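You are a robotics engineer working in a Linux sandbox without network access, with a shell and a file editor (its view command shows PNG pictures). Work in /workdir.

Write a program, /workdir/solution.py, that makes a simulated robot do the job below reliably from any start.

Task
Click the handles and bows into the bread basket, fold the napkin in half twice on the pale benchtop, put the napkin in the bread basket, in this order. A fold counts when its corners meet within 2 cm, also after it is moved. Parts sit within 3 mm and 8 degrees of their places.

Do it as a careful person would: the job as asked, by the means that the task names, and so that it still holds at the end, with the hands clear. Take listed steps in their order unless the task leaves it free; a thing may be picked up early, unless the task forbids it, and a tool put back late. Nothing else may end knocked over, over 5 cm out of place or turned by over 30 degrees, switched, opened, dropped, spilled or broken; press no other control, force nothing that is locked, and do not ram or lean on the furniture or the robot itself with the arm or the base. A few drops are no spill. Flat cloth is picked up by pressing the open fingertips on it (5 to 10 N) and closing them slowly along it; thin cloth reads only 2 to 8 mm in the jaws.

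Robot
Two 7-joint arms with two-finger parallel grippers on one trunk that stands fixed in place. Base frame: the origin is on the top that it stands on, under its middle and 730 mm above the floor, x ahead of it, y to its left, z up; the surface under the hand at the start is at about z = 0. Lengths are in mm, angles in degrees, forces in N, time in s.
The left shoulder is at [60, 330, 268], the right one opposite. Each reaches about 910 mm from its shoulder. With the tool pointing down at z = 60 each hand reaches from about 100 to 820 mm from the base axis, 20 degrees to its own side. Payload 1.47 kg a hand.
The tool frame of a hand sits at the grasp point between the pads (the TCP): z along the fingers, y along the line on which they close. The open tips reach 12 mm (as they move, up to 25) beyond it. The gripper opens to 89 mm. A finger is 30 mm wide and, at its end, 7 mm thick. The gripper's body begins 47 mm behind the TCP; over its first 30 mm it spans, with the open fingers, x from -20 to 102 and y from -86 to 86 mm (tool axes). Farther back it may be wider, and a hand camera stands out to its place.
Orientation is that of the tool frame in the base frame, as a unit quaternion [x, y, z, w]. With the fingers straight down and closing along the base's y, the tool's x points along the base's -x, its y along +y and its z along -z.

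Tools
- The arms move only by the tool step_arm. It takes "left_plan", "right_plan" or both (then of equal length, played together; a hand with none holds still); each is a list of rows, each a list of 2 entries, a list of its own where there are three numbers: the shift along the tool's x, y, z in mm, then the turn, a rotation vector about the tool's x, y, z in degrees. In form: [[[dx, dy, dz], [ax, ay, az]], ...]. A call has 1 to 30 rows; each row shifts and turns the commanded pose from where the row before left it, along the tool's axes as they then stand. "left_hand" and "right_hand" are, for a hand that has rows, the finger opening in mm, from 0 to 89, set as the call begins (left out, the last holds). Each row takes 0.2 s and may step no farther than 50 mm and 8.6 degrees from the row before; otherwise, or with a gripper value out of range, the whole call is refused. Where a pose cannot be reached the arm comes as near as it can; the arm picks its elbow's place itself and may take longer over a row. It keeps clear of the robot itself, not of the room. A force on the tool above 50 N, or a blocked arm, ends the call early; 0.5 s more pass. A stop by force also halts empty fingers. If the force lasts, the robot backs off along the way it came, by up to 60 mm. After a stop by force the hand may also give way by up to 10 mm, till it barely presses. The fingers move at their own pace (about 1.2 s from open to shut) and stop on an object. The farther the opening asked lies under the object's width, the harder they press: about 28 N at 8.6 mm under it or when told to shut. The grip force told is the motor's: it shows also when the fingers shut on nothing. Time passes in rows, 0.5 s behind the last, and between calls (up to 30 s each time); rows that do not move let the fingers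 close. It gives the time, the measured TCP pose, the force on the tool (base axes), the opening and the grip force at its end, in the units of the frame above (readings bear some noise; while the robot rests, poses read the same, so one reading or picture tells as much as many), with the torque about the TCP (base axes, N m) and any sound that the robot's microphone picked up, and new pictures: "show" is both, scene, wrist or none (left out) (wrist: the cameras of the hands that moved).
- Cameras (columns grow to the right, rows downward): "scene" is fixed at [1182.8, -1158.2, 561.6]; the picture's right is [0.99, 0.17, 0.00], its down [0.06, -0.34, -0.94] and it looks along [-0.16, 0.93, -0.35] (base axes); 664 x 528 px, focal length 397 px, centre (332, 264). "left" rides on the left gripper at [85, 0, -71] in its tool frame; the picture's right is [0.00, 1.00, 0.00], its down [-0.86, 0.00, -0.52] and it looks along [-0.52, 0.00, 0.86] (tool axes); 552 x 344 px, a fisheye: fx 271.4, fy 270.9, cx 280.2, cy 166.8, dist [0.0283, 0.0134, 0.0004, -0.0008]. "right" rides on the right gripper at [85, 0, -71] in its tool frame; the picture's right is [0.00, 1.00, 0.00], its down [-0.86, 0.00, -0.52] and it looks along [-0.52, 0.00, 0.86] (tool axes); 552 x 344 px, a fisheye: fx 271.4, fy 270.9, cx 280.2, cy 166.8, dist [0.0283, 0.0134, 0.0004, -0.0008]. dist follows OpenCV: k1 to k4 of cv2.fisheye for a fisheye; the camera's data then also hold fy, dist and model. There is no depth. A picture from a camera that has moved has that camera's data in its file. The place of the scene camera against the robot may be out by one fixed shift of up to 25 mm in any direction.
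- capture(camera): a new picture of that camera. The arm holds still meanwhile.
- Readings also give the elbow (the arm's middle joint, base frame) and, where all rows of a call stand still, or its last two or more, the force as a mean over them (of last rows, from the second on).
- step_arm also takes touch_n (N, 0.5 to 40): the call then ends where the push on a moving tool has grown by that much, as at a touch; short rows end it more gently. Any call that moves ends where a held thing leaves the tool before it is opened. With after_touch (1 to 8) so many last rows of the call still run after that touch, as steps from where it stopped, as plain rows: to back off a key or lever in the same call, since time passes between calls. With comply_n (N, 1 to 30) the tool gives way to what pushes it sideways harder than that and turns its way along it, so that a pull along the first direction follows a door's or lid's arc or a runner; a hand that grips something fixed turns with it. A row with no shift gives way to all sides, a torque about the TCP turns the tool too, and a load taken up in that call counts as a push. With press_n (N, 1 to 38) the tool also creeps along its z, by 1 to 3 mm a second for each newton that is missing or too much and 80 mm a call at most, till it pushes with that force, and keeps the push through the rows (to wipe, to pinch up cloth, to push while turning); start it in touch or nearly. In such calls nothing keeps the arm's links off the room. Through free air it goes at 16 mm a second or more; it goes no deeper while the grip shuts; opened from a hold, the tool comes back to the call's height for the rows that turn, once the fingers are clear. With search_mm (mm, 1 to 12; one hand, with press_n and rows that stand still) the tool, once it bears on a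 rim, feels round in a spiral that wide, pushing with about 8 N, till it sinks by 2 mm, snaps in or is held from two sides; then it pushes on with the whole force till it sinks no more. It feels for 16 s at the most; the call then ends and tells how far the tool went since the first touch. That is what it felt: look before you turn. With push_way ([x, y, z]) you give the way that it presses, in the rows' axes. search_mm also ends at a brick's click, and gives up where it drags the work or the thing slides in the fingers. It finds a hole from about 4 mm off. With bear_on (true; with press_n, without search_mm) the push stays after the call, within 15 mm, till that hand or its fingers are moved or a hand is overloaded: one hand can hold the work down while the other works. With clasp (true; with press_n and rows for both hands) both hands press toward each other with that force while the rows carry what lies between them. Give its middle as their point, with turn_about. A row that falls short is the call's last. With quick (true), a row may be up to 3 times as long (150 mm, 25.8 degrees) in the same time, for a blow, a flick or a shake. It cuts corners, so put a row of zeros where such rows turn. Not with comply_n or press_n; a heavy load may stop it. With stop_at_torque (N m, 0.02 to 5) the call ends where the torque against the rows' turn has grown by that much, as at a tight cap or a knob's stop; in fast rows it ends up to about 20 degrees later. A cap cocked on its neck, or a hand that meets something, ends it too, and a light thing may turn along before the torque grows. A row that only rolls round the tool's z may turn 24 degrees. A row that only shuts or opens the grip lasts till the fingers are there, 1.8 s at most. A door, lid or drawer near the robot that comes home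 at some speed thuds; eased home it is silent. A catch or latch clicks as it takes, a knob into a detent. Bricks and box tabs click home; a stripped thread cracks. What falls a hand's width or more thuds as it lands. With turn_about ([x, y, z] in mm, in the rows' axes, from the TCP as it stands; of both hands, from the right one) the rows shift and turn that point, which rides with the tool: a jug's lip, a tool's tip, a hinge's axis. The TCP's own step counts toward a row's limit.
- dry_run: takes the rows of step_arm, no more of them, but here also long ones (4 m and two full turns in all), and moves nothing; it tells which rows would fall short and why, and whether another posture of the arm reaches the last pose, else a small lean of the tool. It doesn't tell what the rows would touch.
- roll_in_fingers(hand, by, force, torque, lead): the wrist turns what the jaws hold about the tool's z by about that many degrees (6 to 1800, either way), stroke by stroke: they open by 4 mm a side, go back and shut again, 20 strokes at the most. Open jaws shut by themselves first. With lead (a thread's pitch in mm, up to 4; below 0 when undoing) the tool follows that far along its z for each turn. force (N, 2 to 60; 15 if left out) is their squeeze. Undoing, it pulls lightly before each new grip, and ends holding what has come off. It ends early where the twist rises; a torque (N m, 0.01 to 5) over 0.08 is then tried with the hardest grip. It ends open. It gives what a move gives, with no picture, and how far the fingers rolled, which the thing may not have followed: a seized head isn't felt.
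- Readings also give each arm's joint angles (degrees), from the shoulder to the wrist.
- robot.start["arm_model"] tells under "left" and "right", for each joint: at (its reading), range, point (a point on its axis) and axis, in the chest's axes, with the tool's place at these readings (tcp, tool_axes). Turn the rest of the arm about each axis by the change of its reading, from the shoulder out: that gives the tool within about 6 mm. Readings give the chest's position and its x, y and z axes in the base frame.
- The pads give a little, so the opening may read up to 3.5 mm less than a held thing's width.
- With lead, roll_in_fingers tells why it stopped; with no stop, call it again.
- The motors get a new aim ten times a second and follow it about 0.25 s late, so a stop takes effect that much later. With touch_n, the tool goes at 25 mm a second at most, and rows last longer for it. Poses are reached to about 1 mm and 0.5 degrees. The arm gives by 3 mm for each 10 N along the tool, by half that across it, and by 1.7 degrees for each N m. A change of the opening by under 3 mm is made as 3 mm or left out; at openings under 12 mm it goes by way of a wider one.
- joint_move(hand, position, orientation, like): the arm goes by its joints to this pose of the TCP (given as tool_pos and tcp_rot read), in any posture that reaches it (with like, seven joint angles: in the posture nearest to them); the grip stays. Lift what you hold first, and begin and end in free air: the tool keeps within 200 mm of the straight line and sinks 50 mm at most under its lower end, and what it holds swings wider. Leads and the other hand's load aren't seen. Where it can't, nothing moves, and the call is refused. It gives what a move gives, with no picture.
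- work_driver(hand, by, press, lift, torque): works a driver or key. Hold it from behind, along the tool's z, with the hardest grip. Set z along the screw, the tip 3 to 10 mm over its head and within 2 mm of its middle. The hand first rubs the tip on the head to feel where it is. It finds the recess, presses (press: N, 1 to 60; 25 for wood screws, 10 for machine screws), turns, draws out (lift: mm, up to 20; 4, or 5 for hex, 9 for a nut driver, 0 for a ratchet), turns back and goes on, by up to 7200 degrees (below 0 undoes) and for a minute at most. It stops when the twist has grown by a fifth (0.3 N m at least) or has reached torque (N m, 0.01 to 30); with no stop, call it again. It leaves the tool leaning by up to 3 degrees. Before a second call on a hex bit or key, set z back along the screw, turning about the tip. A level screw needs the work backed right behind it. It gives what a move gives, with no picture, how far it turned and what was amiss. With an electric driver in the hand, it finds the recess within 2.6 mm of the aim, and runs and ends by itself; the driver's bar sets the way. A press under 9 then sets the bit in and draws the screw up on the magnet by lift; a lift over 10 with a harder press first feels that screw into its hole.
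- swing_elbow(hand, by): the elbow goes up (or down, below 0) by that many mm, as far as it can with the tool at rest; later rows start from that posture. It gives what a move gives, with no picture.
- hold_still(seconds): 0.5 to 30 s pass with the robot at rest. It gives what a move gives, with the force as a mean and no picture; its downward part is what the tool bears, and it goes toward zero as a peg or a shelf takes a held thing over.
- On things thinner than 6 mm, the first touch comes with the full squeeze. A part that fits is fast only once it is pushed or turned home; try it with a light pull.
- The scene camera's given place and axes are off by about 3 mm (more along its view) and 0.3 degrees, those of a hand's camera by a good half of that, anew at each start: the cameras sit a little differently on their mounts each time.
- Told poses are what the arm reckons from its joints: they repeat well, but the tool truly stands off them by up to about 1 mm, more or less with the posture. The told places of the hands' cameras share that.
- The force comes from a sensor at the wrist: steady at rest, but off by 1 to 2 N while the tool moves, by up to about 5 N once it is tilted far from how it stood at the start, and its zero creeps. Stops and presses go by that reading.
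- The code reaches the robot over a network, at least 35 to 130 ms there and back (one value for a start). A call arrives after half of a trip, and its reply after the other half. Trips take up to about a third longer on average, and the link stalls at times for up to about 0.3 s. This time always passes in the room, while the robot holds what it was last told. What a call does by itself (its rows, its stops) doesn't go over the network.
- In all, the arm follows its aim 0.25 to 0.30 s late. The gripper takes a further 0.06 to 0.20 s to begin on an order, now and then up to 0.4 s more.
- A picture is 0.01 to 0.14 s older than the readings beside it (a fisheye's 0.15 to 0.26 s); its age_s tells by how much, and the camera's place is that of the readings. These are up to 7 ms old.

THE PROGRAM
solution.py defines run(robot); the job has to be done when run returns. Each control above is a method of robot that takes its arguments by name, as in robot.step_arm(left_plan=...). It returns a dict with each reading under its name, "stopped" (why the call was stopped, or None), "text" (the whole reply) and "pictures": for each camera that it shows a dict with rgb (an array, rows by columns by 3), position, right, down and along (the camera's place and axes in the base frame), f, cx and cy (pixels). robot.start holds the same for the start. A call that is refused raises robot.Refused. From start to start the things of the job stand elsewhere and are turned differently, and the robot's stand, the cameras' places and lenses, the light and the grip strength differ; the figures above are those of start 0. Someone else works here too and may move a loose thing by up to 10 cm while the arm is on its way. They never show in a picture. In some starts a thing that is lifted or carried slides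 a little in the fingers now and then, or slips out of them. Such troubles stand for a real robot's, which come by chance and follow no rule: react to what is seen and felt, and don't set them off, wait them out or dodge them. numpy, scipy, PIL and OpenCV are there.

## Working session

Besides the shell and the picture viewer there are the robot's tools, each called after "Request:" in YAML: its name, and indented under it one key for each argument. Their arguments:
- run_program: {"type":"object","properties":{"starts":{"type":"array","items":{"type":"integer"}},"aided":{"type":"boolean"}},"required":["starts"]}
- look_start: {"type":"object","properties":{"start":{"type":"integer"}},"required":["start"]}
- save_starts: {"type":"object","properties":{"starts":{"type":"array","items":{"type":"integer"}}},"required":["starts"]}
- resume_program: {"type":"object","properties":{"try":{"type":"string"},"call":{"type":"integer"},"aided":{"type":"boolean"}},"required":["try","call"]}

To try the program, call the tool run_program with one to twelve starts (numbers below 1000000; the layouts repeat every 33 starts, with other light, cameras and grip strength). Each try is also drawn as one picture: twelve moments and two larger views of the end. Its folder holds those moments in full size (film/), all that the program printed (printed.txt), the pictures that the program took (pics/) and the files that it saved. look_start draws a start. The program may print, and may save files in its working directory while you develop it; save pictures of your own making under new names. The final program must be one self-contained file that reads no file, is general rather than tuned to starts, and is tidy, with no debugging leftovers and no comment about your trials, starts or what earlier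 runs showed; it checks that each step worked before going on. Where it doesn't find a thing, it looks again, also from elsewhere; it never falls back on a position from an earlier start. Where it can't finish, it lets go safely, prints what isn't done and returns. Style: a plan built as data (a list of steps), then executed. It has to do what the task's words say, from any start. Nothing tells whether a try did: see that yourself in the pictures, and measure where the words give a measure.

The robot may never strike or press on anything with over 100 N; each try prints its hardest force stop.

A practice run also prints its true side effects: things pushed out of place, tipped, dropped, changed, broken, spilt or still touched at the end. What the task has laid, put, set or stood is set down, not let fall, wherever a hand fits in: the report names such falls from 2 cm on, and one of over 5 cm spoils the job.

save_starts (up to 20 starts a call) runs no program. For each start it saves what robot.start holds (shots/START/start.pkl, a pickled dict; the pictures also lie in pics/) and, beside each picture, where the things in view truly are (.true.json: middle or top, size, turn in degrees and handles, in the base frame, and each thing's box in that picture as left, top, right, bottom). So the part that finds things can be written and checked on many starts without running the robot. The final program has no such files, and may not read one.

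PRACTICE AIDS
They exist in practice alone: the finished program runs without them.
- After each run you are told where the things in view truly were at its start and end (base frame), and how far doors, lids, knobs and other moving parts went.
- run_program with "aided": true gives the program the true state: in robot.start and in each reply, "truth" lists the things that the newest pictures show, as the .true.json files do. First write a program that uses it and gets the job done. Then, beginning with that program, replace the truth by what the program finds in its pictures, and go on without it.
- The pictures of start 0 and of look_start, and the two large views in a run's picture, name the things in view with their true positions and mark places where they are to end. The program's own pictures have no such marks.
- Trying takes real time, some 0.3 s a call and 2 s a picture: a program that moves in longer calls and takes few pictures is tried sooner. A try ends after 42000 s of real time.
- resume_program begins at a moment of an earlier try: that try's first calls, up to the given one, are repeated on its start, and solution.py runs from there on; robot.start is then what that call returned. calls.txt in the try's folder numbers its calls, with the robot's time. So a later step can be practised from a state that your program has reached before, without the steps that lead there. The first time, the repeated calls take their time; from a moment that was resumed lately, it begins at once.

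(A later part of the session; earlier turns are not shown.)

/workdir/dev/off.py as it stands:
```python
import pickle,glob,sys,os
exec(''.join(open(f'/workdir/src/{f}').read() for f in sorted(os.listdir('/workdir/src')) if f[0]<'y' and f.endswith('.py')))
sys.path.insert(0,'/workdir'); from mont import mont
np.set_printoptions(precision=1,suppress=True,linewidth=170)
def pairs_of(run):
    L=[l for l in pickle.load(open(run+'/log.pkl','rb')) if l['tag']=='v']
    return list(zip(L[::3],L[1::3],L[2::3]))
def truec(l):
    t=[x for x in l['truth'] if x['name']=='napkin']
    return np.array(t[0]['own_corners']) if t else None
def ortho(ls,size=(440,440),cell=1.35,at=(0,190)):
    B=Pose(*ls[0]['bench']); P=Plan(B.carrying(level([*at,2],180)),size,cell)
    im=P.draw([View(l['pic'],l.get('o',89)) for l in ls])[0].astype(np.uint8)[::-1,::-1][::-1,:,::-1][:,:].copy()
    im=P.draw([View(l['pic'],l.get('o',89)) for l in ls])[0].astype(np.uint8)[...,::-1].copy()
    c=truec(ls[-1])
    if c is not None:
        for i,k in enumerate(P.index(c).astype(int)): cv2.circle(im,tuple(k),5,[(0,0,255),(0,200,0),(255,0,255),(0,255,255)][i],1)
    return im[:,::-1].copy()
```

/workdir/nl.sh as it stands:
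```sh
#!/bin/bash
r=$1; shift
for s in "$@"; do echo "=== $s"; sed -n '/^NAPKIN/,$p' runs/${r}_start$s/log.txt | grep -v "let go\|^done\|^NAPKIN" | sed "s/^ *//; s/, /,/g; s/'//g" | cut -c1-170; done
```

```bash
cd /workdir && cat src/c_arm.py
```

```text
# ---------------------------------------------------------------- arms

STILL = [[0, 0, 0], [0, 0, 0]]
WIDE = 89                 # the full opening
EMPTY = 0.6               # jaws that read less hold nothing
WRIST = 247               # from the TCP back to the wrist's last bend
TRAVEL_Z = 190            # height of the TCP above which nothing on the bench is in the way
LOW_TRAVEL_Z = 150        # the same where the arm can't get that high
BENCH_DEPTH = 800
WALL_GAP = 90             # what joints keep from the wall behind the bench
CLUTTER = 560, 360        # the depth from which, and the height up to which, they keep off what stands along that wall
SIGHT = 18                # how far the middle of a hand's clear view leans from the fingers' way
PARK_YAW = {"left": -15, "right": 200}      # from the bench's length
POST = np.array([[0, 0, 30, 55], [0, 0, 100, 55]] + [[-0.27 * z, 0, 100 + z, 45] for z in range(75, 500, 75)])
HAND = np.array([[0, 0, -110, 42], [0, 45, -65, 25], [0, -45, -65, 25], [78, 0, -80, 38], [0, 0, 0, 25]])


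def between(*poses):
    """The poses with others put in between, so that no step is long."""
    steps = [poses[0]]
    for a, b in zip(poses, poses[1:]):
        spin = turn_of(a.R.T @ b.R)
        count = int(max(norm(b.p - a.p) / 130, norm(spin) / 50)) + 1
        steps += [Pose(a.p + (b.p - a.p) * i / count, a.R @ turn(spin * i / count)) for i in range(1, count)] + [b]
    return steps


def gap(balls, others):
    """The least room between two sets of balls, given as rows of x, y, z and radius."""
    return (norm(balls[:, None, :3] - others[:, :3]) - balls[:, None, 3] - others[:, 3]).min()


def cylinder(radius, *heights):
    return np.array([radius * way(angle) + z * UP for angle in range(0, 360, 30) for z in heights])


def in_a_row(*shifts):
    return [(shift, 0) for shift in shifts]


def tip_depth(opening):
    """How far the fingertips reach beyond the TCP."""
    return float(np.interp(opening, [0, 15, 30, 45, 55, 70, 89], [24.6, 25.4, 25, 23.7, 22.1, 18.9, 12.6]))


@functools.cache
def hand_points(opening):
    """Points on the hand's outside in the tool frame, from the fingertips back to the wrist."""
    half, tip = opening / 2, tip_depth(opening)
    edge = [(15, half, tip), (15, half + 7.5, tip), (15, half + 7.5, tip - 8), (15, half + 8, tip - 16), (15, half + 9, tip - 26),
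            (15, half + 12, tip - 37), (15, half + 19, tip - 46), (15, half + 28, tip - 58),
            (20, 56 + opening / 3, -47), (20, 25, -47), (20, 56 + opening / 3, -80)]
    fingers = [(x * a, y * b, z) for x, y, z in edge for a in (-1, -0.5, 0, 0.5, 1) for b in (-1, 1)]
    camera = [(x, y, z) for x in (45, 60, 75, 90, 102) for y in (-22, 0, 22) for z in (-47, -90)]
    return np.vstack([fingers, camera, cylinder(42, -100, -125, -150, -175, -200)])


class Box(NamedTuple):
    pose: Pose
    half: tuple

    def distance(self, points):
        beyond = np.abs(self.pose.to_own(points)) - self.half
        return norm(np.maximum(beyond, 0)) + np.minimum(beyond.max(-1), 0)


def room(pose, opening, boxes):
    """How far the hand keeps from some boxes."""
    points = pose.to_base(hand_points(opening))
    return min((box.distance(points).min() for box in boxes if apart(box.pose.p, pose.p) < 400), default=np.inf)


class Arm:
    """The readings and the kinematics of one arm."""

    def __init__(self, rig, name, model, chest):
        self.rig, self.name, self.side = rig, name, 1 if name == "left" else -1
        self.parked = self.stays = False      # stays: it holds something where it is while the other arm works
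        self.hang = 0                         # how far what it holds reaches below the fingertips
        self.mount = level([0, 0, 0], 0)      # where its camera truly sits, in the camera's told frame
        self.rest, self.limits = np.radians(model["at"]), np.radians(model["range"])
        self.points, self.axes = chest.to_base(model["point"]), unit(model["axis"]) @ chest.R.T
        self.tool = chest.carrying(Pose(model["tcp"], Rotation.from_matrix(np.transpose(model["tool_axes"])).as_matrix()))
        self.base, self.sense = at_height(self.points[0], 0), np.sign(self.axes[0, 2])

    def read(self, what):
        return self.rig.reply[f"{self.name}_{what}"]

    @property
    def pose(self):
        return Pose(np.array(self.read("tool_pos")), Rotation.from_quat(self.read("tcp_rot")).as_matrix())

    @property
    def opening(self):
        return self.read("opening")

    @property
    def joints(self):
        return np.radians(self.read("joint angles"))

    @property
    def force(self):
        return np.array(self.rig.reply.get(f"{self.name}_mean force") or self.read("ft_force"))

    def chain(self, q):
        """The tool's pose and the joints' points and axes at these joint angles (radians)."""
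        R, t, points, axes = np.eye(3), np.zeros(3), np.empty((7, 3)), np.empty((7, 3))
        for i, vector in enumerate(self.axes * (q - self.rest)[:, None]):
            points[i], axes[i] = R @ self.points[i] + t, R @ self.axes[i]
            R = R @ cv2.Rodrigues(vector)[0]
            t = points[i] - R @ self.points[i]
        return Pose(t, R).carrying(self.tool), points, axes

    def balls(self, q):
        """Balls that stand for the arm, from its foot to its hand."""
        tool, points, _ = self.chain(q)
        shoulder, elbow, wrist = points[1], points[3], points[4]
        centres = [self.base + 40 * UP, self.base + 150 * UP, shoulder, (shoulder + elbow) / 2, elbow,
                   (2 * elbow + wrist) / 3, (elbow + 2 * wrist) / 3, wrist, points[6], *tool.to_base(HAND[:, :3])]
        return np.c_[centres, [78, 78, 100, 125, 110, 55, 55, 55, 55, *HAND[:, 3]]]

    def solve(self, pose, q):
        """The joint angles that lead from q to a pose; None where it is out of reach that way."""
        low, high = self.limits[:, 0] + 0.1, self.limits[:, 1] - 0.1
        low[3] = 0.72
        for _ in range(20):
            tool, points, axes = self.chain(q)
            error = np.r_[pose.p - tool.p, 200 * cv2.Rodrigues(pose.R @ tool.R.T)[0].ravel()]
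            if np.abs(error).max() < 1:
                return q
            ease = np.array([1, 1, 0.3, 1, 1, 1, 1])
            for _ in range(2):
                J = np.vstack([np.cross(axes, tool.p - points).T, 200 * axes.T]) * ease
                step = ease * (J.T @ np.linalg.solve(J @ J.T + 100 * np.eye(6), error))
                ease = ease * ~((q <= low) & (step < 0) | (q >= high) & (step > 0))
            q = np.clip(q + step / max(1, np.abs(step).max() / 0.6), low, high)
        return None

    def seeds(self, pose):
        """Rough postures for a pose, elbow up: the wrist as usual and, close by, turned over."""
        wrist = pose.p - WRIST * pose.R[:, 2] - self.base
        roll = heading(wrist) - heading(pose.R[:, 1]) - 90
        yield np.radians([self.sense * heading(wrist), 5, 0, 105, 0, 65, self.sense * wrap(roll)])
        for side in (1, -1) if norm(wrist[:2]) < 300 else ():
            yield np.radians([self.sense * heading(wrist), -20, 0, 150, 160 * side, -50,
                              self.sense * wrap(roll + 180) + 15 * side])

    def posture(self, *poses):
        """The strain of going through these poses in the easiest posture, and the joint angles at each."""
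        best = np.inf, None
        for q in self.seeds(poses[0]):
            path, stops, least = [], [], 50
            for pose in between(*poses):
                q = self.solve(pose, q)
                least = min(least, -np.inf if q is None else self.rig.leeway(self, q))
                if least < 0:
                    break
                path.append(q)
                stops += [q] * any(pose is given for given in poses)
            else:
                _, lift, swivel, elbow, twist, wrist, roll = np.degrees(path).T
                strain = ((np.minimum(0, lift + 45) / 15) ** 2 + (swivel / 50) ** 2 + ((elbow - 100) / 52) ** 4 + (twist / 100) ** 2
                          + (np.maximum(0, 35 - abs(wrist)) / 15) ** 2 + (roll / 135) ** 4).max() + ((50 - least) / 13) ** 2
                if strain < best[0]:
                    best = strain, stops
        return best

    def strain(self, *poses):
        return self.posture(*poses)[0]

    def above(self, *poses):
        """The pose in free air from which the hand comes down to these poses."""
        overs = [poses[0].lifted_to(max(poses[0].p[2], z)) for z in (TRAVEL_Z + self.hang, TRAVEL_Z, LOW_TRAVEL_Z)]
        return next((over for over in overs if np.isfinite(self.strain(over, *poses))), overs[-1])

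    def easiest(self, p, yaw):
        """The pose at a place with the tips leant outward or inward as far as eases the arm."""
        across = np.cross(unit(at_height(p, 0) - self.base), UP)
        poses = {lean: Pose(p, turn(lean * across) @ pointing(yaw)) for lean in (0, 14, 28, 42, -14, -28)}
        return poses[min(poses, key=lambda lean: self.strain(poses[lean]) + (lean / 25) ** 2)]


class Rig:
    """Moves the two arms and keeps the newest readings."""

    def __init__(self, robot):
        self.robot, self.reply, self.bench = robot, robot.start, None
        self.boxes, self.snapped = [], False      # what stands on the bench; whether a click has been heard
        self.looks, self.vain_looks = [], []      # the targets and headings of this try's looks, and of those of failed tries
        self.losses = []                          # the places under the hands when things left them, the latest first
        chest = Pose(np.array(robot.start["chest position"]), np.transpose(robot.start["chest axes"]))
        self.arms = [Arm(self, name, robot.start["arm_model"][name], chest) for name in ("left", "right")]

    def other(self, arm):
        return self.arms[1 - self.arms.index(arm)]

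    def call(self, control, **args):
        try:
            self.reply = getattr(self.robot, control)(**args)
        except self.robot.Refused as refusal:
            raise Setback(f"{control} was refused: {refusal}") from None
        self.snapped |= "heard: snap" in self.reply["text"]
        if "left the tool" in str(self.reply["stopped"]):
            self.losses[:0] = [at_height(arm.pose.p, 0) for arm in self.arms if not arm.parked]
        return self.reply

    def clearance(self, arm, q):
        """How far a posture keeps from the other arm as that stands."""
        other = self.other(arm)
        return gap(arm.balls(q)[2:], other.balls(other.joints)[2:])

    def leeway(self, arm, q):
        """How far a posture keeps from the other arm's foot; below zero also where it would touch anything else."""
        balls = arm.balls(q)
        _, depth, z = self.bench.to_own(balls[4:, :3]).T
        if depth.max() > BENCH_DEPTH - WALL_GAP or ((depth > CLUTTER[0]) & (z < CLUTTER[1])).any():
            return -1
        low = balls[4:9][balls[4:9, 2] - balls[4:9, 3] < 110]
        if len(low) and min([(low[:, 2] - low[:, 3]).min()] + [(box.distance(low[:, :3]) - low[:, 3]).min() for box in self.boxes]) < 15:
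            return -1
        other = self.other(arm)
        if other.stays and self.clearance(arm, q) < 10:
            return -1
        if gap(balls[4:], POST) < 0 or gap(balls[7:], balls[:3]) < -10:
            return -1
        return gap(balls[4:], balls[:3] + np.r_[other.base - arm.base, 0])

    def strain(self, paths):
        """The strain of taking one arm or both along their poses, in step."""
        total, shapes = 0, []
        for arm, poses in paths.items():
            strain, stops = arm.posture(*poses)
            if stops is None:
                return np.inf
            total += strain
            shapes.append([arm.balls(q) for q in stops])
        least = min(map(gap, *shapes)) if len(shapes) == 2 else np.inf
        return total + (max(0, 25 - least) / 15) ** 2 if least > -5 else np.inf

    def rows(self, paths, stride, swing):
        """The rows that take each arm along its poses, all arms in step."""
        plans = {arm: [] for arm in paths}
        now = {arm: arm.pose for arm in paths}
        for goals in zip(*paths.values()):
            legs = {arm: (goal.p - now[arm].p, turn_of(now[arm].R.T @ goal.R)) for arm, goal in zip(paths, goals)}
            count = max(int(max(norm(shift) / stride, norm(spin) / swing)) + 1 for shift, spin in legs.values())
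            for (arm, (shift, spin)), goal in zip(legs.items(), goals):
                for i in range(count):
                    own = shift @ now[arm].R @ turn(spin * i / count)
                    plans[arm].append([(own / count).tolist(), (spin / count).tolist()])
                now[arm] = goal
        return plans

    def play(self, plans, opening=None, **options):
        """Runs rows; tells why they were stopped, if they were."""
        for first in range(0, max(map(len, plans.values())), 30):
            args = {f"{arm.name}_plan": rows[first:first + 30] for arm, rows in plans.items()}
            if opening is not None:
                args.update({f"{arm.name}_hand": float(opening) for arm in plans})
            for arm in plans:
                arm.parked = False
            if self.call("step_arm", **args, **options)["stopped"]:
                break
        return self.reply["stopped"]

    def glide_all(self, paths, stride=35, swing=8, **options):
        plans = self.rows(paths, stride, swing)
        return self.play({arm: rows + [STILL] for arm, rows in plans.items()}, **options)

    def glide(self, arm, *poses, **options):
        return self.glide_all({arm: poses}, **options)

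    def reach(self, arm, *poses, **options):
        """Glides through free air and makes sure that the tool arrives."""
        stopped = self.glide(arm, *poses, **options)
        if not stopped and norm(arm.pose.p - poses[-1].p) > 1.2:
            stopped = self.glide(arm, poses[-1])
        if stopped or norm(arm.pose.p - poses[-1].p) > 5:
            raise Setback(f"the {arm.name} hand did not get to its place: {stopped or 'out of reach'}")

    def wait(self, arm, rows=1, **options):
        return self.play({arm: [STILL] * rows}, **options)

    def can_glide(self, paths):
        plans = self.rows(paths, 4000, 360)
        text = self.robot.dry_run(**{f"{arm.name}_plan": rows for arm, rows in plans.items()})["text"]
        return "fall short" not in text

    def rise(self, arm):
        """Takes the hand straight up, clear of all that stands on the bench."""
        if arm.pose.p[2] < LOW_TRAVEL_Z - 5:
            self.glide(arm, arm.above(arm.pose))

    def swing_to(self, arm, pose, *onward):
        """Goes by the joints to a pose in free air, in a posture that suits the onward poses too."""
        stops = arm.posture(pose, *onward)[1]
        if stops is None:
            raise Setback(f"the {arm.name} hand can't reach {pose.p.round()}")
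        self.rise(arm)
        arm.parked = False
        if arm.opening > EMPTY and arm.read("gripper_force") > 5:
            self.swing_in(arm, stops[0])
        for _ in range(8):
            if self.swing(arm, pose, stops[0]) or not any(self.swing(arm, arm.chain(q)[0], q) for q in self.stopovers(arm, stops[0])):
                break
        if norm(arm.pose.p - pose.p) > 10:
            raise Setback(f"the {arm.name} arm finds no way to {pose.p.round()}")

    def swing(self, arm, pose, q):
        """One move by the joints; tells whether the way was free and the robot took it on."""
        if min(self.clearance(arm, step) for step in np.linspace(arm.joints, q, 12)[1:]) < min(-10, self.clearance(arm, arm.joints)):
            return False
        try:
            self.call("joint_move", hand=arm.name, position=pose.p.tolist(),
                      orientation=Rotation.from_matrix(pose.R).as_quat().tolist(), like=np.degrees(q).tolist())
        except Setback:
            return False
        if self.reply["stopped"]:
            raise Setback(f"the {arm.name} arm was held up: {self.reply['stopped']}")
        return True

    def swing_in(self, arm, goal):
        """Goes part of the way to a goal inside the arc that leads there, so that nothing is carried along the bench's edge."""
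        q = min(np.linspace(arm.joints, goal, 9)[2:-2], key=lambda q: self.bench.to_own(arm.chain(q)[0].p)[1])
        tool = arm.chain(q)[0]
        for short in np.array([220, 180, 140]) - self.bench.to_own(tool.p)[1]:
            pose = tool.shifted(short * self.bench.R[:, 1])
            stop = arm.solve(pose, q) if short > 40 and apart(tool.p, arm.pose.p) > 60 else None
            if stop is not None and self.leeway(arm, stop) > 20 and self.swing(arm, pose, stop):
                return

    def stopovers(self, arm, goal):
        """Yields postures, safe to go to, in which some of the joints have turned toward a goal."""
        least = min(0, self.clearance(arm, arm.joints))
        for joints, share in itertools.product(([5], [4, 6], [0, 1, 2, 3], range(7)), (1, 0.5)):
            change = share * (goal - arm.joints) * np.isin(range(7), joints)
            if np.abs(change).max() > 0.2 and all(
                    self.leeway(arm, q) > 0 and arm.chain(q)[0].p[2] > LOW_TRAVEL_Z - 10
                    and self.clearance(arm, q) > least for q in arm.joints + np.linspace(0, change, 9)[1:]):
                yield arm.joints + change

    def park(self, arm):
        """Swings the arm out along the bench, away from the work."""
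        if not arm.parked and not arm.stays:
            yaw = heading(self.bench.R[:, 0]) + PARK_YAW[arm.name]
            pose = Pose(arm.base + 590 * way(yaw) + 280 * UP, pointing(yaw + 180))
            try:
                self.swing_to(arm, pose)
            except Setback:
                self.draw_apart()
                self.swing_to(arm, pose)
            arm.parked = True

    def draw_apart(self):
        """Glides each free hand a little way up and off the other arm."""
        for arm in self.arms:
            poses = [arm.pose.shifted(130 * way(yaw) + 50 * UP) for yaw in range(0, 360, 45)]
            ends = [(pose, arm.solve(pose, arm.joints)) for pose in poses if not arm.stays and not arm.parked]
            for _, pose in cheapest((-self.clearance(arm, q), pose) for pose, q in ends if q is not None and self.leeway(arm, q) > 0)[:1]:
                self.rise(arm)
                self.glide(arm, pose.lifted_to(max(pose.p[2], arm.pose.p[2])))

    def travel(self, arm, *poses):
        """Brings the hand over the first of some poses, at a height where it touches nothing."""
        self.park(self.other(arm))
        self.swing_to(arm, arm.above(*poses), *poses)

    def try_travel(self, arm, *poses, onward=()):
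        """Travels, if the arm can and then also gets through the poses; tells whether it did."""
        try:
            self.park(self.other(arm))
            stays, self.other(arm).stays = self.other(arm).stays, False
            try:
                self.swing_to(arm, arm.above(*poses), *poses, *onward)
            finally:
                self.other(arm).stays = stays
        except Setback:
            return False
        return self.can_glide({arm: poses})

    def begin_try(self, again):
        """After a setback, things are looked at from other sides than before."""
        self.looks, self.vain_looks = [], (self.vain_looks + self.looks) * again

    def see(self, arm):
        return View(self.robot.capture(camera=arm.name)["pictures"][arm.name], arm.opening, arm.mount)

    def look(self, target, distance, shifts=((0, 0),), arms=None, yaws=range(0, 360, 30)):
        """Views of a target from the easiest pose, with the camera shifted sideways and ahead by each of some amounts."""
        options = []
        for arm, yaw, slant in itertools.product(arms or self.arms, yaws, (0, 15, 30, 45)):
            R = pointing(yaw, slant - SIGHT)
            eye = target + distance * (np.cos(np.radians(slant)) * UP - np.sin(np.radians(slant)) * way(yaw))
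            poses = [Pose(eye - R @ CAMERA.p + aside * R[:, 1] + ahead * way(yaw), R) for aside, ahead in shifts]
            if min(room(pose, 0, self.boxes) for pose in poses) < 20:
                continue
            moving = 0.3 * (arm.parked and not self.other(arm).parked) + norm(turn_of(arm.pose.R.T @ R)) / 600
            stale = sum(apart(p, target) < 40 and abs(wrap(yaw - tried)) < 50 for p, tried in self.vain_looks)
            options.append((arm.strain(*poses) + (slant / 22) ** 2 + moving + 3 * stale, arm, yaw, poses))
        for _, arm, yaw, poses in cheapest(options)[:6]:
            with contextlib.suppress(Setback):
                self.travel(arm, *poses)
                self.looks.append((target, yaw))
                views = []
                for pose in poses:
                    self.reach(arm, pose, opening=0)
                    views.append(self.see(arm))
                return views
        raise Setback(f"no hand can look at {target.round()}")
```

```bash
cd /workdir && cat src/b_geom.py src/e_napsee.py
```

```text
# ---------------------------------------------------------------- geometry

UP = np.array([0.0, 0.0, 1.0])


class Setback(Exception):
    """A try at a step went wrong; the step may be tried again."""


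def unit(v):
    v = np.asarray(v, float)
    return v / (np.linalg.norm(v, axis=-1, keepdims=True) + 1e-12)


def norm(v):
    return np.linalg.norm(v, axis=-1)


def way(yaw):
    """The level unit vector of a heading."""
    return np.array([np.cos(np.radians(yaw)), np.sin(np.radians(yaw)), 0.0])


def heading(v):
    return float(np.degrees(np.arctan2(v[1], v[0])))


def wrap(angle, period=360.0):
    return (angle + period / 2) % period - period / 2


def at_height(p, z):
    return np.array([p[0], p[1], z], float)


def apart(a, b):
    """The level distance between points."""
    return norm(np.asarray(a)[..., :2] - np.asarray(b)[..., :2])


def turn(vector):
    """The matrix of a rotation vector in degrees."""
    return cv2.Rodrigues(np.radians(np.asarray(vector, float)))[0]


def turn_of(matrix):
    return Rotation.from_matrix(matrix).as_rotvec(degrees=True)


def bending(one, other):
    """The least turn that takes one direction to another."""
    return Rotation.align_vectors([other], [one])[0].as_matrix()


def pointing(yaw, lean=0.0):
    """Tool axes with the fingers down, the camera looking toward yaw and the tips leaning that way."""
    return turn([0, 0, yaw]) @ turn([0, 180 - lean, 0])


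class Pose(NamedTuple):
    p: np.ndarray
    R: np.ndarray

    def shifted(self, by):
        return Pose(self.p + by, self.R)

    def lifted_to(self, z):
        return Pose(at_height(self.p, z), self.R)

    def to_base(self, points):
        return self.p + np.asarray(points, float) @ self.R.T

    def to_own(self, points):
        return (np.asarray(points, float) - self.p) @ self.R

    def carrying(self, other):
        """The pose, in the base frame, of what has the pose other in this frame."""
        return Pose(self.to_base(other.p), self.R @ other.R)

    def inverse(self):
        return Pose(-self.p @ self.R, self.R.T)


def level(p, yaw):
    return Pose(np.asarray(p, float), turn([0, 0, yaw]))


def turned(pose, vector):
    """The pose turned about its own axes."""
    return Pose(pose.p, pose.R @ turn(vector))


def tilt(vector):
    """The angle between a unit vector and the upright."""
    return float(np.degrees(np.arccos(np.clip(vector[2], -1, 1))))


def cheapest(options):
    """Options, given with their costs, in the order of these; without those of endless cost."""
    return sorted((option for option in options if np.isfinite(option[0])), key=lambda option: option[0])


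def best_first(rough, refine):
    """Yields what refine makes of rough options, with the costs, cheapest first, refining no more than is needed."""
    rough, ready = cheapest(rough), []
    while rough or ready:
        if rough and (not ready or rough[0][0] + 2 < ready[0][0]):
            cost, option = rough.pop(0)
            ready = cheapest(ready + [(cost + more, refined) for more, refined in refine(option)])
        else:
            yield ready.pop(0)


# ---------------------------------------------------------------- seeing the napkin

NAPKIN = 306              # its side
CHECKS = 32               # of its gingham, along a side
CHECK = NAPKIN / CHECKS


class Corner(NamedTuple):
    p: np.ndarray
    inward: float         # heading of the line that halves it
    parity: int           # neighbouring corners differ in it
    score: float


class Cloth:
    """The napkin's outline and corners, as some views show them."""

    def __init__(self, views, frame, size=(620, 620), cell=1.5):
        self.plan = plan = Plan(frame.lifted_to(2), size, cell)
        rgb, self.seen = plan.draw(views)
        blue = blur(log_ratio(rgb, 2, 0), 0.7)
        dots = np.where(plan.grow(self.seen, -4), blur(blue, 2.5 / cell) - blur(blue, 7 / cell), 0)
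        lit = rgb.sum(-1) > 0.22 * np.median(rgb.sum(-1)[self.seen])
        dots = lit & (dots > 0.07) & (blue > np.median(blue[self.seen]) + 0.05) & (log_ratio(rgb, 2, 1) > -0.05)
        dots &= ~plan.grow(log_ratio(rgb, 0, 1) > np.median(log_ratio(rgb, 0, 1)[self.seen]) + 0.3, 7)
        core = largest(plan.grow(plan.grow(plan.grow(dots, 14), -26), 12))
        if core.sum() * cell ** 2 < 6000:
            raise Setback("the napkin is not in view")
        ring = plan.grow(core, 45) & ~plan.grow(core, 20) & self.seen & lit
        bench, dark = np.median(blue[ring]), np.percentile(blue[core], 88)
        self.tone = np.where(self.seen & lit & plan.grow(core, 25), (blue - bench) / (dark - bench), 0).clip(0, 1.1)
        pale = np.percentile(self.tone[plan.grow(core, -5)], 12)
        mask = largest(plan.grow(plan.grow((self.tone > max(0.55 * pale, 0.07)) | core, -3), 3))
        self.mask = ndimage.binary_fill_holes(plan.grow(plan.grow(mask, 8), -8))
        contour = max(cv2.findContours(self.mask.astype(np.uint8), cv2.RETR_EXTERNAL, cv2.CHAIN_APPROX_NONE)[0], key=len)
        self.outline = plan.place(contour[:, 0])
        self.area = self.mask.sum() * cell ** 2
        self.cover = self.area / NAPKIN ** 2
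        self.middle = plan.points[self.mask].mean(0)
        self.whole = self.seen[plan.grow(self.mask, 8)].all() and not self.mask[[0, -1]].any() and not self.mask[:, [0, -1]].any()

    def values(self, image, points):
        column, row = np.moveaxis(self.plan.index(points), -1, 0)
        return ndimage.map_coordinates(image.astype(float), [row, column], order=1)

    def count_checks(self, start, end):
        """Points along the weave, and a count that goes up by one with each check and is whole on the lines between them."""
        along = np.arange(apart(start, end))
        band = level(start, heading(end - start)).to_base(np.dstack(np.broadcast_arrays(along[:, None], np.arange(-9, 10), 0)))
        tone = self.values(self.tone, band).mean(1)[5:-5]
        wave = (tone - ndimage.gaussian_filter1d(tone, CHECK)) * np.exp(-1j * np.pi * along[5:-5] / CHECK)
        phase = np.unwrap(np.angle(ndimage.gaussian_filter1d(wave, CHECK, mode="constant")))
        return band[:, 9], along / CHECK + np.pad(phase[7:-7], 12, mode="edge") / np.pi + 0.5

    def centre_line_end(self, corner, neighbour):
        """The point of the centre line, by the count of the checks, near the side that leaves a hem at this corner."""
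        along = unit(neighbour.p - corner.p)
        depth = np.cross(UP, along) * np.sign(np.cross(along, way(corner.inward))[2])
        rim = self.outline[apart(self.outline, corner.p + NAPKIN / 2 * depth).argmin()]
        start = corner.p + 22 * along
        points, count = self.count_checks(start, start + 190 * unit(at_height(rim - corner.p, 0)))
        return points[np.abs(count - round(count[0]) - CHECKS / 2).argmin()]

    def halfway(self, point, yaw):
        """The point on the line between checks that halves the napkin along a heading through a point."""
        line = point + np.outer(range(-200, 200), way(yaw))
        points, count = self.count_checks(*line[self.values(self.mask, line) > 0.5][[0, -1]])
        return points[np.abs(count - round(count[[0, -1]].mean())).argmin()]

    def tips(self):
        """The points of the outline that jut out."""
        reach = apart(self.outline, self.middle)
        return self.outline[reach == ndimage.maximum_filter1d(reach, 60, mode="wrap")]

    def rectangle(self, yaw):
        """The pose and size of the tightest rectangle round the napkin, with its x axis near a heading."""
        def extent(angle):
            own = level([0, 0, 0], angle).to_own(self.outline)[:, :2]
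            return np.percentile(own, 4, 0), np.percentile(own, 96, 0)

        angle = min(yaw + np.arange(-45, 45, 0.5), key=lambda angle: np.subtract(*extent(angle)).prod())
        low, high = extent(angle)
        return level(turn([0, 0, angle]) @ at_height((low + high) / 2, 0), angle), high - low

    def pinch_near(self, point):
        """A pinch near a point of the rim, with its ridge along the weave; where there is room, well clear of all hems."""
        for depth in (40, 22):
            inner = self.plan.points[self.plan.grow(self.mask, -depth)]
            if len(inner):
                p = inner[apart(inner, point).argmin()]
                if apart(p, point) < 1.7 * depth:
                    break
        down, across = np.gradient(blur(self.tone, 1))
        near = apart(self.plan.points, p) < 22
        weave = np.degrees(np.angle(((across + 1j * down)[near] ** 4).sum())) / 4 + heading(self.plan.frame.R[:, 0])
        rim = heading(self.outline[apart(self.outline, p).argmin()] - p) + 90
        return Pinch(at_height(p, 0), rim + wrap(weave - rim, 90))

    def corners(self):
        """The places where the outline and the checks look like a corner of the napkin, best first."""
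        plan, reach = self.plan, round(30 / self.plan.cell)
        image = (np.sqrt(self.tone) * 0.5 + self.mask * 0.25 + self.tone * 0.25).astype(np.float32)
        x, y = np.meshgrid(*[np.arange(-reach, reach + 1) * plan.cell] * 2)
        best, kind = np.zeros(image.shape, np.float32), np.zeros(image.shape + (2,), int)
        padded = np.pad(image, reach)
        for angle, phases in itertools.product(range(0, 360, 8), itertools.product((0, 1), (0, 1))):
            sides = [x * way(angle + a)[0] + y * way(angle + a)[1] for a in (-45, 45)]
            a, b = ((side // CHECK + phase + 1) % 2 for side, phase in zip(sides, phases))
            model = blur((0.5 + 0.1 * (a + b) + 0.3 * a * b) * (sides[0] > 0) * (sides[1] > 0), 1.6 / plan.cell)
            weight = np.exp(-(np.hypot(sides[0] - 6, sides[1] - 6) / 21) ** 4).astype(np.float32)
            weight /= weight.sum()
            model = model - (model * weight).sum()
            if phases == (0, 0):
                mean = cv2.matchTemplate(padded, weight, cv2.TM_CCORR)
                spread = np.sqrt(np.maximum(cv2.matchTemplate(padded ** 2, weight, cv2.TM_CCORR) - mean ** 2, 0.01))
            match = cv2.matchTemplate(padded, model * weight, cv2.TM_CCORR) / spread / np.sqrt((model ** 2 * weight).sum())
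            kind[match > best] = angle, sum(phases) % 2
            best = np.maximum(best, match)
        best[~plan.grow(plan.grow(self.seen, -10) & self.mask, 8)] = 0
        peaks = np.argwhere((best == ndimage.maximum_filter(best, 2 * reach + 1)) & (best > 0.7))
        found = [Corner(plan.points[r, c], heading(plan.frame.R[:, 0]) + kind[r, c, 0], kind[r, c, 1], best[r, c]) for r, c in peaks]
        return sorted(found, key=lambda corner: -corner.score)


def meeting(eyes, points):
    """The point nearest to the lines from some eyes through some points, and how far it misses them."""
    across = [np.eye(3) - np.outer(ray, ray) for ray in unit(np.array(points) - eyes)]
    p = np.linalg.solve(sum(across), sum(A @ eye for A, eye in zip(across, eyes)))
    return p, max(norm(A @ (p - eye)) for A, eye in zip(across, eyes))


def cloth_height(views, p):
    """How high the cloth lies at a place: there its checks agree best between the views."""
    patch = Plan(level(at_height(p, 0), 0), (28, 28), 1).points

    def likeness(z):
        images = [log_ratio(view.sample(patch + z * UP), 2, 0).ravel() for view in views
                  if view.sample(patch + z * UP, view.free).min() > 0.9]
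        matches = [unit(a - a.mean()) @ unit(b - b.mean()) for a, b in itertools.combinations(images, 2)]
        return np.mean(matches or [-1])

    return max(range(-4, 40), key=likeness)


def agreeing(views, frame, size=(620, 620)):
    """The corners that two or more views show at the same place; the cleanest and flattest first."""
    sightings, found = [], []
    for view in views:
        with contextlib.suppress(Setback):
            sightings += [(corner, view.eye.p) for corner in Cloth([view], frame, size).corners()]
    for first, _ in sorted(sightings, key=lambda sighting: -sighting[0].score):
        same = [(corner, eye) for corner, eye in sightings if corner.parity == first.parity
                and abs(wrap(corner.inward - first.inward)) < 20 and apart(corner.p, first.p) < 18]
        if len(same) > 1 and all(apart(first.p, corner.p) > 25 for corner in found):
            corners, eyes = zip(*same)
            p, miss = meeting(np.array(eyes), [corner.p for corner in corners])
            inward = first.inward + np.mean([wrap(corner.inward - first.inward) for corner in corners])
            score = np.mean([corner.score for corner in corners]) - 0.004 * max(0, p[2] - 5)
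            if miss < 4 and score > 0.9:
                bulk = cloth_height(views, p + 40 * way(inward))
                found.append(Corner(at_height(p, 0), inward, first.parity, score - 0.003 * max(0, bulk - 9)))
    return sorted(found, key=lambda corner: -corner.score)
```

```bash
cd /workdir && ./nl.sh 118 146 121; cat dev/nv.py; cat dev/nlog.py
```

```text
=== 146
NAP t779 n89 [[-7,260,9],[-4,325,1],[159,501,1],[-21,422,1]] d[66,293,163,240,98,197] area 0.32 rect [143,300]
seen [(c2:1,0.98),(c0:2,0.93),(c3:4,0.87)] []
pinch 32 [(l,c1:52,[38,293],1.7)]
== draw_out
NAP t810 n92 [[103,3,1],[87,71,1],[183,300,1],[25,187,1]] d[70,308,199,249,131,194] area 0.24 rect [127,239]
seen [(c2:1,0.99),(c3:2,0.97)] []
sw the right arm finds no way to [ 274. -176.  190.] [21.0,-29.0,4.0,138.0,0.0,64.0,-25.0]
pinch 32 [(r,c3:28,[50,199],2.3)]
pair span 168 [-180,-180] [1.7,2.3]
hung span 263 [1.7,2.3] t849
== hang_on
NAP t863 n95 [[155,245,5],[185,108,18],[-97,45,2],[-134,283,7]] d[141,323,292,290,364,242] area 0.78 rect [324,247]
seen [(c2:2,0.98),(c0:82,0.95)] []
== put_down
NAP t895 n101 [[155,245,5],[185,108,18],[-97,45,2],[-143,279,1]] d[141,323,300,290,371,239] area 0.79 rect [310,258]
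seen [(c2:0,0.97),(c1:2,0.93)] []
pinch 32 [(r,c2:29,[-89,73],2.1)]
== draw_out
NAP t926 n104 [[125,211,5],[165,75,9],[-136,36,17],[-173,243,1]] d[142,315,300,303,377,211] area 0.76 rect [322,235]
seen [] []
== put_down
NAP t955 n110 [[125,211,5],[166,76,7],[-129,10,1],[-173,243,1]] d[141,324,300,302,377,237] area 0.79 rect [310,256]
seen [(c1:3,0.98),(c2:4,0.96),(c3:31,0.91)] [308]
pinch 32 [(l,c1:27,[149,98],2.3)]
pinch 32 [(r,c2:26,[-123,36],2.3)]
pair span 279 [0,0] [2.3,2.3]
hung span 287 [2.3,2.3] t1008
== hang_by_hem
NAP t1026 n113 [[156,24,1],[158,292,17],[-149,300,13],[-156,36,1]] d[268,411,312,307,406,264] area 0.97 rect [316,290]
seen [(c0:3,0.98),(c3:4,0.97),(c1:21,0.97),(c2:20,0.96)] [316,317]
pinch 32 [(l,c1:111,[140,182],2.1)]
pinch 32 [(r,c2:110,[-128,192],2.1)]
pair span 268 [0,180] [2.1,2.1]
hanging t1072 n114 [[159,-35,-36],[150,-16,-34],[-157,-9,-31],[-152,-17,-34]] d[21,317,312,307,302,10]
landed t1076 n115 [[161,22,3],[153,23,2],[-157,22,1],[-154,21,1]] d[8,318,315,310,307,3]
NAP t1101 n121 [[161,22,3],[153,23,2],[-157,22,1],[-154,21,1]] d[8,318,315,310,307,3] area 0.53 rect [318,159]
setback (fold it in half again): the two hands do not get at the strip
== put_down
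NAP t1136 n127 [[161,22,3],[153,23,2],[-157,22,1],[-154,21,1]] d[8,318,315,310,307,3] area 0.53 rect [320,159]
seen [(c0:0,0.98),(c1:155,0.98),(c2:155,0.97),(c2:0,0.95)] [318,309]
pinch 32 [(l,c1:106,[121,124],3.1)]
hanging t1165 n128 [[104,68,285],[81,63,266],[-9,55,38],[-11,41,52]] d[30,272,261,245,234,20]
landed t1172 n129 [[114,259,1],[83,234,6],[-3,78,4],[-17,81,6]] d[40,216,222,179,183,14]
== dangle
NAP t1182 n132 [[115,258,1],[83,233,7],[-3,78,4],[-17,81,7]] d[41,216,221,178,182,15] area 0.30 rect [138,278]
seen [(c0:1,0.98),(c1:88,0.84)] []
pinch 32 [(l,c0:30,[86,264],2.3)]
pinch 32 [(r,c3:43,[-18,124],2.7)]
pair span 174 [90,90] [4.4,3.6]
hung span 176 [2.1,2.3] t1234
== hang_by_pair
NAP t1246 n135 [[96,284,9],[30,53,1],[-186,148,4],[-138,305,1]] d[241,313,235,235,303,164] area 0.64 rect [270,256]
seen [(c2:3,0.98),(c1:4,0.95),(c2:43,0.93)] []
pinch 32 [(r,c1:26,[14,74],2.3)]
pair span 225 [0,0] [2.1,2.3]
hung span 260 [2.1,2.3] t1278
== hang_on
NAP t1292 n138 [[113,273,27],[-141,284,11],[-143,34,4],[167,62,1]] d[255,351,219,250,380,311] area 0.82 rect [308,265]
seen [(c2:2,0.98),(c3:2,0.97)] [313]
== put_down
NAP t1331 n147 [[109,272,29],[-140,279,3],[-143,34,4],[167,62,1]] d[250,348,219,245,376,311] area 0.84 rect [307,275]
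seen [(c3:1,0.97),(c2:2,0.95),(c1:22,0.92)] [311]
pinch 32 [(l,c3:29,[148,84],2.3)]
pinch 32 [(r,c2:30,[-128,60],2.1)]
pair span 277 [0,0] [2.3,2.1]
hung span 284 [2.3,2.1] t1380
== hang_by_hem
NAP t1395 n150 [[142,26,1],[-161,35,1],[-156,300,9],[153,284,3]] d[303,405,258,265,401,310] area 0.97 rect [314,290]
seen [(c2:20,0.97),(c1:1,0.96)] []
pinch 32 [(l,c0:53,[104,62],1.7)]
pinch 32 [(r,c1:30,[-148,62],2.1)]
pair span 251 [90,0] [1.7,2.1]
hung span 253 [1.7,2.1] t1442
== hang_by_pair
NAP t1456 n153 [[126,237,46],[-119,290,1],[-94,68,2],[164,133,1]] d[255,282,120,223,324,267] area 0.79 rect [297,265]
seen [(c2:4,0.98),(c3:29,0.92)] []
== put_down
EXC TimeoutError(limit) [(run,2468),(execute,2183),(spread,1973),(g,2412),(look,1738),(look,533),(reach,402),(glide,398),(glide_all,395),(play,389),(_ref,2366),(_lim,2360
cpu 117
=== 121
NAP t682 n74 [[-89,179,1],[-72,256,1],[0,481,1],[-125,324,1]] d[79,315,149,236,86,201] area 0.29 rect [112,297]
seen [(c2:3,0.98),(c3:1,0.98),(c0:4,0.9),(c0:63,0.86)] []
pinch 32 [(r,c3:29,[-99,337],2.0)]
pinch 32 [(l,c0:33,[-66,203],1.5)]
pair span 138 [-180,-90] [1.5,2.0]
hung span 219 [1.5,1.5] t733
== hang_by_pair
NAP t745 n77 [[129,267,2],[117,59,17],[-191,53,2],[-76,264,3]] d[209,385,205,308,282,240] area 0.87 rect [308,287]
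seen [(c2:4,0.98),(c0:42,0.94),(c1:4,0.93),(c3:109,0.91)] [314]
== put_down
NAP t762 n80 [[128,267,2],[117,59,17],[-191,53,2],[-77,263,3]] d[209,384,205,308,282,239] area 0.86 rect [309,274]
seen [(c2:2,0.98),(c0:41,0.93),(c1:3,0.93)] [309]
pinch 32 [(r,c2:32,[-171,78],2.4)]
pinch 32 [(l,c1:28,[102,83],1.5)]
pair span 273 [-180,180] [1.5,2.4]
hung span 282 [1.5,2.4] t814
== hang_by_hem
NAP t846 n89 [[167,38,8],[135,273,22],[-160,292,14],[-143,28,1]] d[238,414,310,296,371,265] area 0.94 rect [317,285]
seen [(c3:3,0.98),(c1:35,0.93)] []
pinch 32 [(r,c3:29,[-127,52],2.4)]
pinch 32 [(l,c0:53,[129,75],0.0)]
pinch 40 [(l,c0:53,[129,75],2.0)]
pair span 257 [-180,180] [2.0,2.4]
hung span 268 [2.0,2.4] t910
== hang_by_pair
NAP t922 n92 [[126,266,22],[187,68,4],[-117,44,1],[-140,278,3]] d[208,330,267,305,389,235] area 0.76 rect [306,263]
seen [(c2:3,0.97)] []
== put_down
NAP t961 n101 [[147,257,4],[188,68,3],[-117,44,1],[-141,287,3]] d[193,339,290,306,395,244] area 0.87 rect [312,267]
seen [(c2:4,0.97),(c1:7,0.96),(c0:64,0.95),(c3:20,0.9)] [310]
pinch 32 [(r,c3:32,[-110,294],2.4)]
pinch 32 [(l,c2:28,[-94,60],2.0)]
pair span 235 [-180,-180] [2.0,2.4]
hung span 261 [2.0,2.4] t1010
== hang_by_pair
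NAP t1021 n104 [[-53,50,1],[155,56,1],[132,279,27],[-115,290,17]] d[208,296,248,226,358,247] area 0.74 rect [291,276]
seen [(c0:48,0.95)] []
== put_down
NAP t1057 n113 [[-53,50,1],[155,56,1],[138,291,2],[-116,300,17]] d[208,308,258,236,365,255] area 0.81 rect [281,279]
seen [(c2:41,0.98),(c1:2,0.98),(c0:48,0.95)] []
pinch 32 [(r,c0:35,[-87,59],2.0)]
pinch 32 [(l,c1:29,[138,79],0.0)]
pinch 40 [(l,c1:29,[138,79],2.4)]
pair span 225 [-180,-180] [2.4,2.0]
hung span 233 [2.4,2.0] t1124
== hang_by_pair
NAP t1136 n116 [[-97,279,9],[115,281,2],[150,58,1],[-108,34,12]] d[212,332,245,226,333,259] area 0.82 rect [286,279]
seen [(c2:2,0.98),(c3:27,0.93),(c1:36,0.92)] []
== put_down
NAP t1168 n125 [[-97,280,2],[114,288,10],[150,58,1],[-108,33,13]] d[211,332,247,233,338,259] area 0.83 rect [286,282]
seen [(c2:7,0.97),(c1:43,0.96),(c3:23,0.93)] []
pinch 32 [(r,c3:24,[-119,54],2.0)]
pinch 32 [(l,c2:25,[139,80],1.5)]
pair span 259 [180,-180] [1.5,2.0]
hung span 274 [1.5,2.0] t1215
== hang_by_pair
NAP t1228 n128 [[-64,49,1],[149,53,5],[132,275,29],[-123,299,20]] d[213,300,258,224,367,256] area 0.76 rect [293,274]
seen [(c0:46,0.96)] []
== put_down
NAP t1266 n137 [[-64,49,1],[149,52,4],[135,290,2],[-122,307,19]] d[213,313,265,238,372,258] area 0.82 rect [282,280]
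seen [(c2:39,0.98),(c1:3,0.98),(c0:45,0.96)] []
pinch 32 [(r,c3:17,[-119,290],1.5)]
pinch 32 [(l,c0:21,[-84,55],2.0)]
pair span 238 [180,-180] [2.0,1.5]
hung span 264 [2.0,1.5] t1317
== hang_by_pair
setback (spread the napkin): the napkin would not open out
== put_down
NAP t1359 n146 [[111,294,15],[146,115,1],[-167,125,1],[-172,267,18]] d[183,326,284,313,353,143] area 0.63 rect [307,207]
seen [(c2:4,0.98),(c1:2,0.96),(c3:7,0.88)] [317]
EXC TimeoutError(limit) [(run,2468),(execute,2183),(spread,1980),(g,2412),(draw_out,1840),(take_single,1827),(pinch,1762),(g,2412),(gather,1754),(glide_all,395),(play,389
cpu 107
exec(open('/workdir/dev/off.py').read())
import re,functools
@functools.cache
def logof(run,s): return pickle.load(open(f'/workdir/runs/{run}_start{s}/log.pkl','rb'))
def states(run,s):
    out=[]
    for l in open(f'/workdir/runs/{run}_start{s}/log.txt'):
        if l.startswith('AGAIN'): break
        m=re.match(r'\s*NAP t(\d+) n(\d+) .* area ([\d.]+)',l)
        if m: out.append((int(m[1]),int(m[2]),float(m[3])))
    return out
def entries(run,s,n):
    L=logof(run,s); ls=[L[n-1]]
    for l in L[n-2::-1][:2]:
        if l['arm']==ls[0]['arm'] and np.abs(l['tool'][1]-ls[0]['tool'][1]).max()<0.03 and ls[0]['t']-l['t']<5: ls.insert(0,l)
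        else: break
    return ls
def views_of(ls): return [View(l['pic'],l['o'],Pose(*l['mount'])) for l in ls]
def picture(ls,size=(440,400),cell=1.4,at=(0,180),text='',marks=()):
    B=Pose(*ls[0]['bench']); P=Plan(B.carrying(level([*at,2],0)),size,cell)
    im=P.draw(views_of(ls))[0].astype(np.uint8)[...,::-1].copy(); c=truec(ls[-1])
    if c is not None:
        for i,k in enumerate(P.index(c).astype(int)): cv2.circle(im,tuple(map(int,k)),5,[(0,0,255),(0,200,0),(255,0,255),(0,255,255)][i],1)
    for p in marks: cv2.drawMarker(im,tuple(map(int,P.index(p))),(0,0,0),cv2.MARKER_TILTED_CROSS,8,1)
    im=im[::-1].copy(); cv2.putText(im,text,(3,13),0,0.45,(0,0,255),1); return im
def sheet(ims,cols,name):
    ims=ims+[np.zeros_like(ims[0])]*(-len(ims)%cols)
    cv2.imwrite(f'/workdir/v/{name}.png',np.vstack([np.hstack(ims[i:i+cols]) for i in range(0,len(ims),cols)]))
def gaps(c):
    d=norm(c[:,None]-c); return d[np.triu_indices(4,1)].round().astype(int).tolist()
def wrapm(obj,name,after=None,before=None):
    f=getattr(obj,name)
    def g(*a,**k):
        if before: before(*a,**k)
        r=f(*a,**k)
        if after: after(r,*a,**k)
        return r
    setattr(obj,name,g)
def ints(x): return str(np.round(x).astype(int).tolist()).replace(' ','')
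def napkin_log(N):
    rig=N.rig; G=globals()
    def tru():
        try: c=tc(rig); return f"t{rig.reply['t']:.0f} n{len(LOG)} "+ints(rig.bench.to_own(c))+' d'+ints(gaps(c))
        except IndexError: return 'not in truth'
    wrapm(N,'look',lambda r,*a: print('  NAP',tru(),'area %.2f'%(N.cloth.area/NAPKIN**2),'rect',ints(N.cloth.rectangle(N.scene.yaw)[1])))
    ag=G['agreeing']
    def lag(*a):
        cs=ag(*a); print('   seen',[(which(rig,c.p),round(float(c.score),2)) for c in cs],[round(apart(a.p,b.p)) for a,b in straight_hems(N.cloth,cs)]); return cs
    G['agreeing']=lag
    wrapm(N,'gather',lambda r,g,w,to=0: print('   pinch',w,[(a.name[0],which(rig,p.p),ints(rig.bench.to_own(p.p)[:2]),a.opening) for a,p in g.items()]))
    wrapm(N,'take_pair',lambda h,*k,**kw: print('   pair span %.0f'%h.span,list(h.facings.values()),[a.opening for a in rig.arms]))
    wrapm(N,'hang',lambda *k: print('   hung span %.0f'%apart(N.left.pose.p,N.right.pose.p),[a.opening for a in rig.arms],'t%.0f'%rig.reply['t']))
    for nm in('draw_out','dangle','hang_by_hem','hang_by_pair','hang_on','put_down'): wrapm(N,nm,lambda *k,nm=nm: print('   ==',nm))
    wrapm(N,'let_go',None,lambda arms,*k,**kw: print('   let go',[(a.name[0],a.opening,round(tilt(-a.pose.R[:,2]))) for a in arms]))
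    def snap(tag,arm):
        rig.see(arm); print('   '+tag,tru())
    def lay(paths,pause):
        N.carry({arm: path[:pause] for arm, path in paths.items()}, stride=15)
        rig.play({arm: [STILL] * 3 for arm in paths}); snap('hanging',list(paths)[0])
        N.carry({arm: path[pause:] for arm, path in paths.items()}, stride=15); snap('landed',list(paths)[0])
        N.let_go(list(paths))
    N.lay=lay
class TimeUp(Exception): pass
def limit(rig,t):
    call=rig.call
    def c(control,**a):
        if rig.reply['t']>t: raise TimeUp()
        return call(control,**a)
    rig.call=c
def lead(N):
    def both(grips):
        rig=N.rig; A,B=sorted(grips,key=lambda a:rig.bench.to_own(grips[a].p)[1])
        N.gather(grips,40,to=14)
        rig.play({B:[STILL]*4},press_n=7); rig.wait(B,1,opening=0,press_n=7); rig.glide(B,grips[B].lifted_to(44),stride=8)
        N.gather({A:grips[A]},44); print('   lead',B.opening)
    N.pinch_both_layers=both
def lenient(step):
    def check():
        try: step.check()
        except Setback as e:
            print('  check:',e)
            if 'measures' in str(e) and step.goal.endswith('half') and max(N_.cloth.rectangle(N_.scene.yaw)[1]-[340,195])>0: raise
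    return step._replace(check=check)
```

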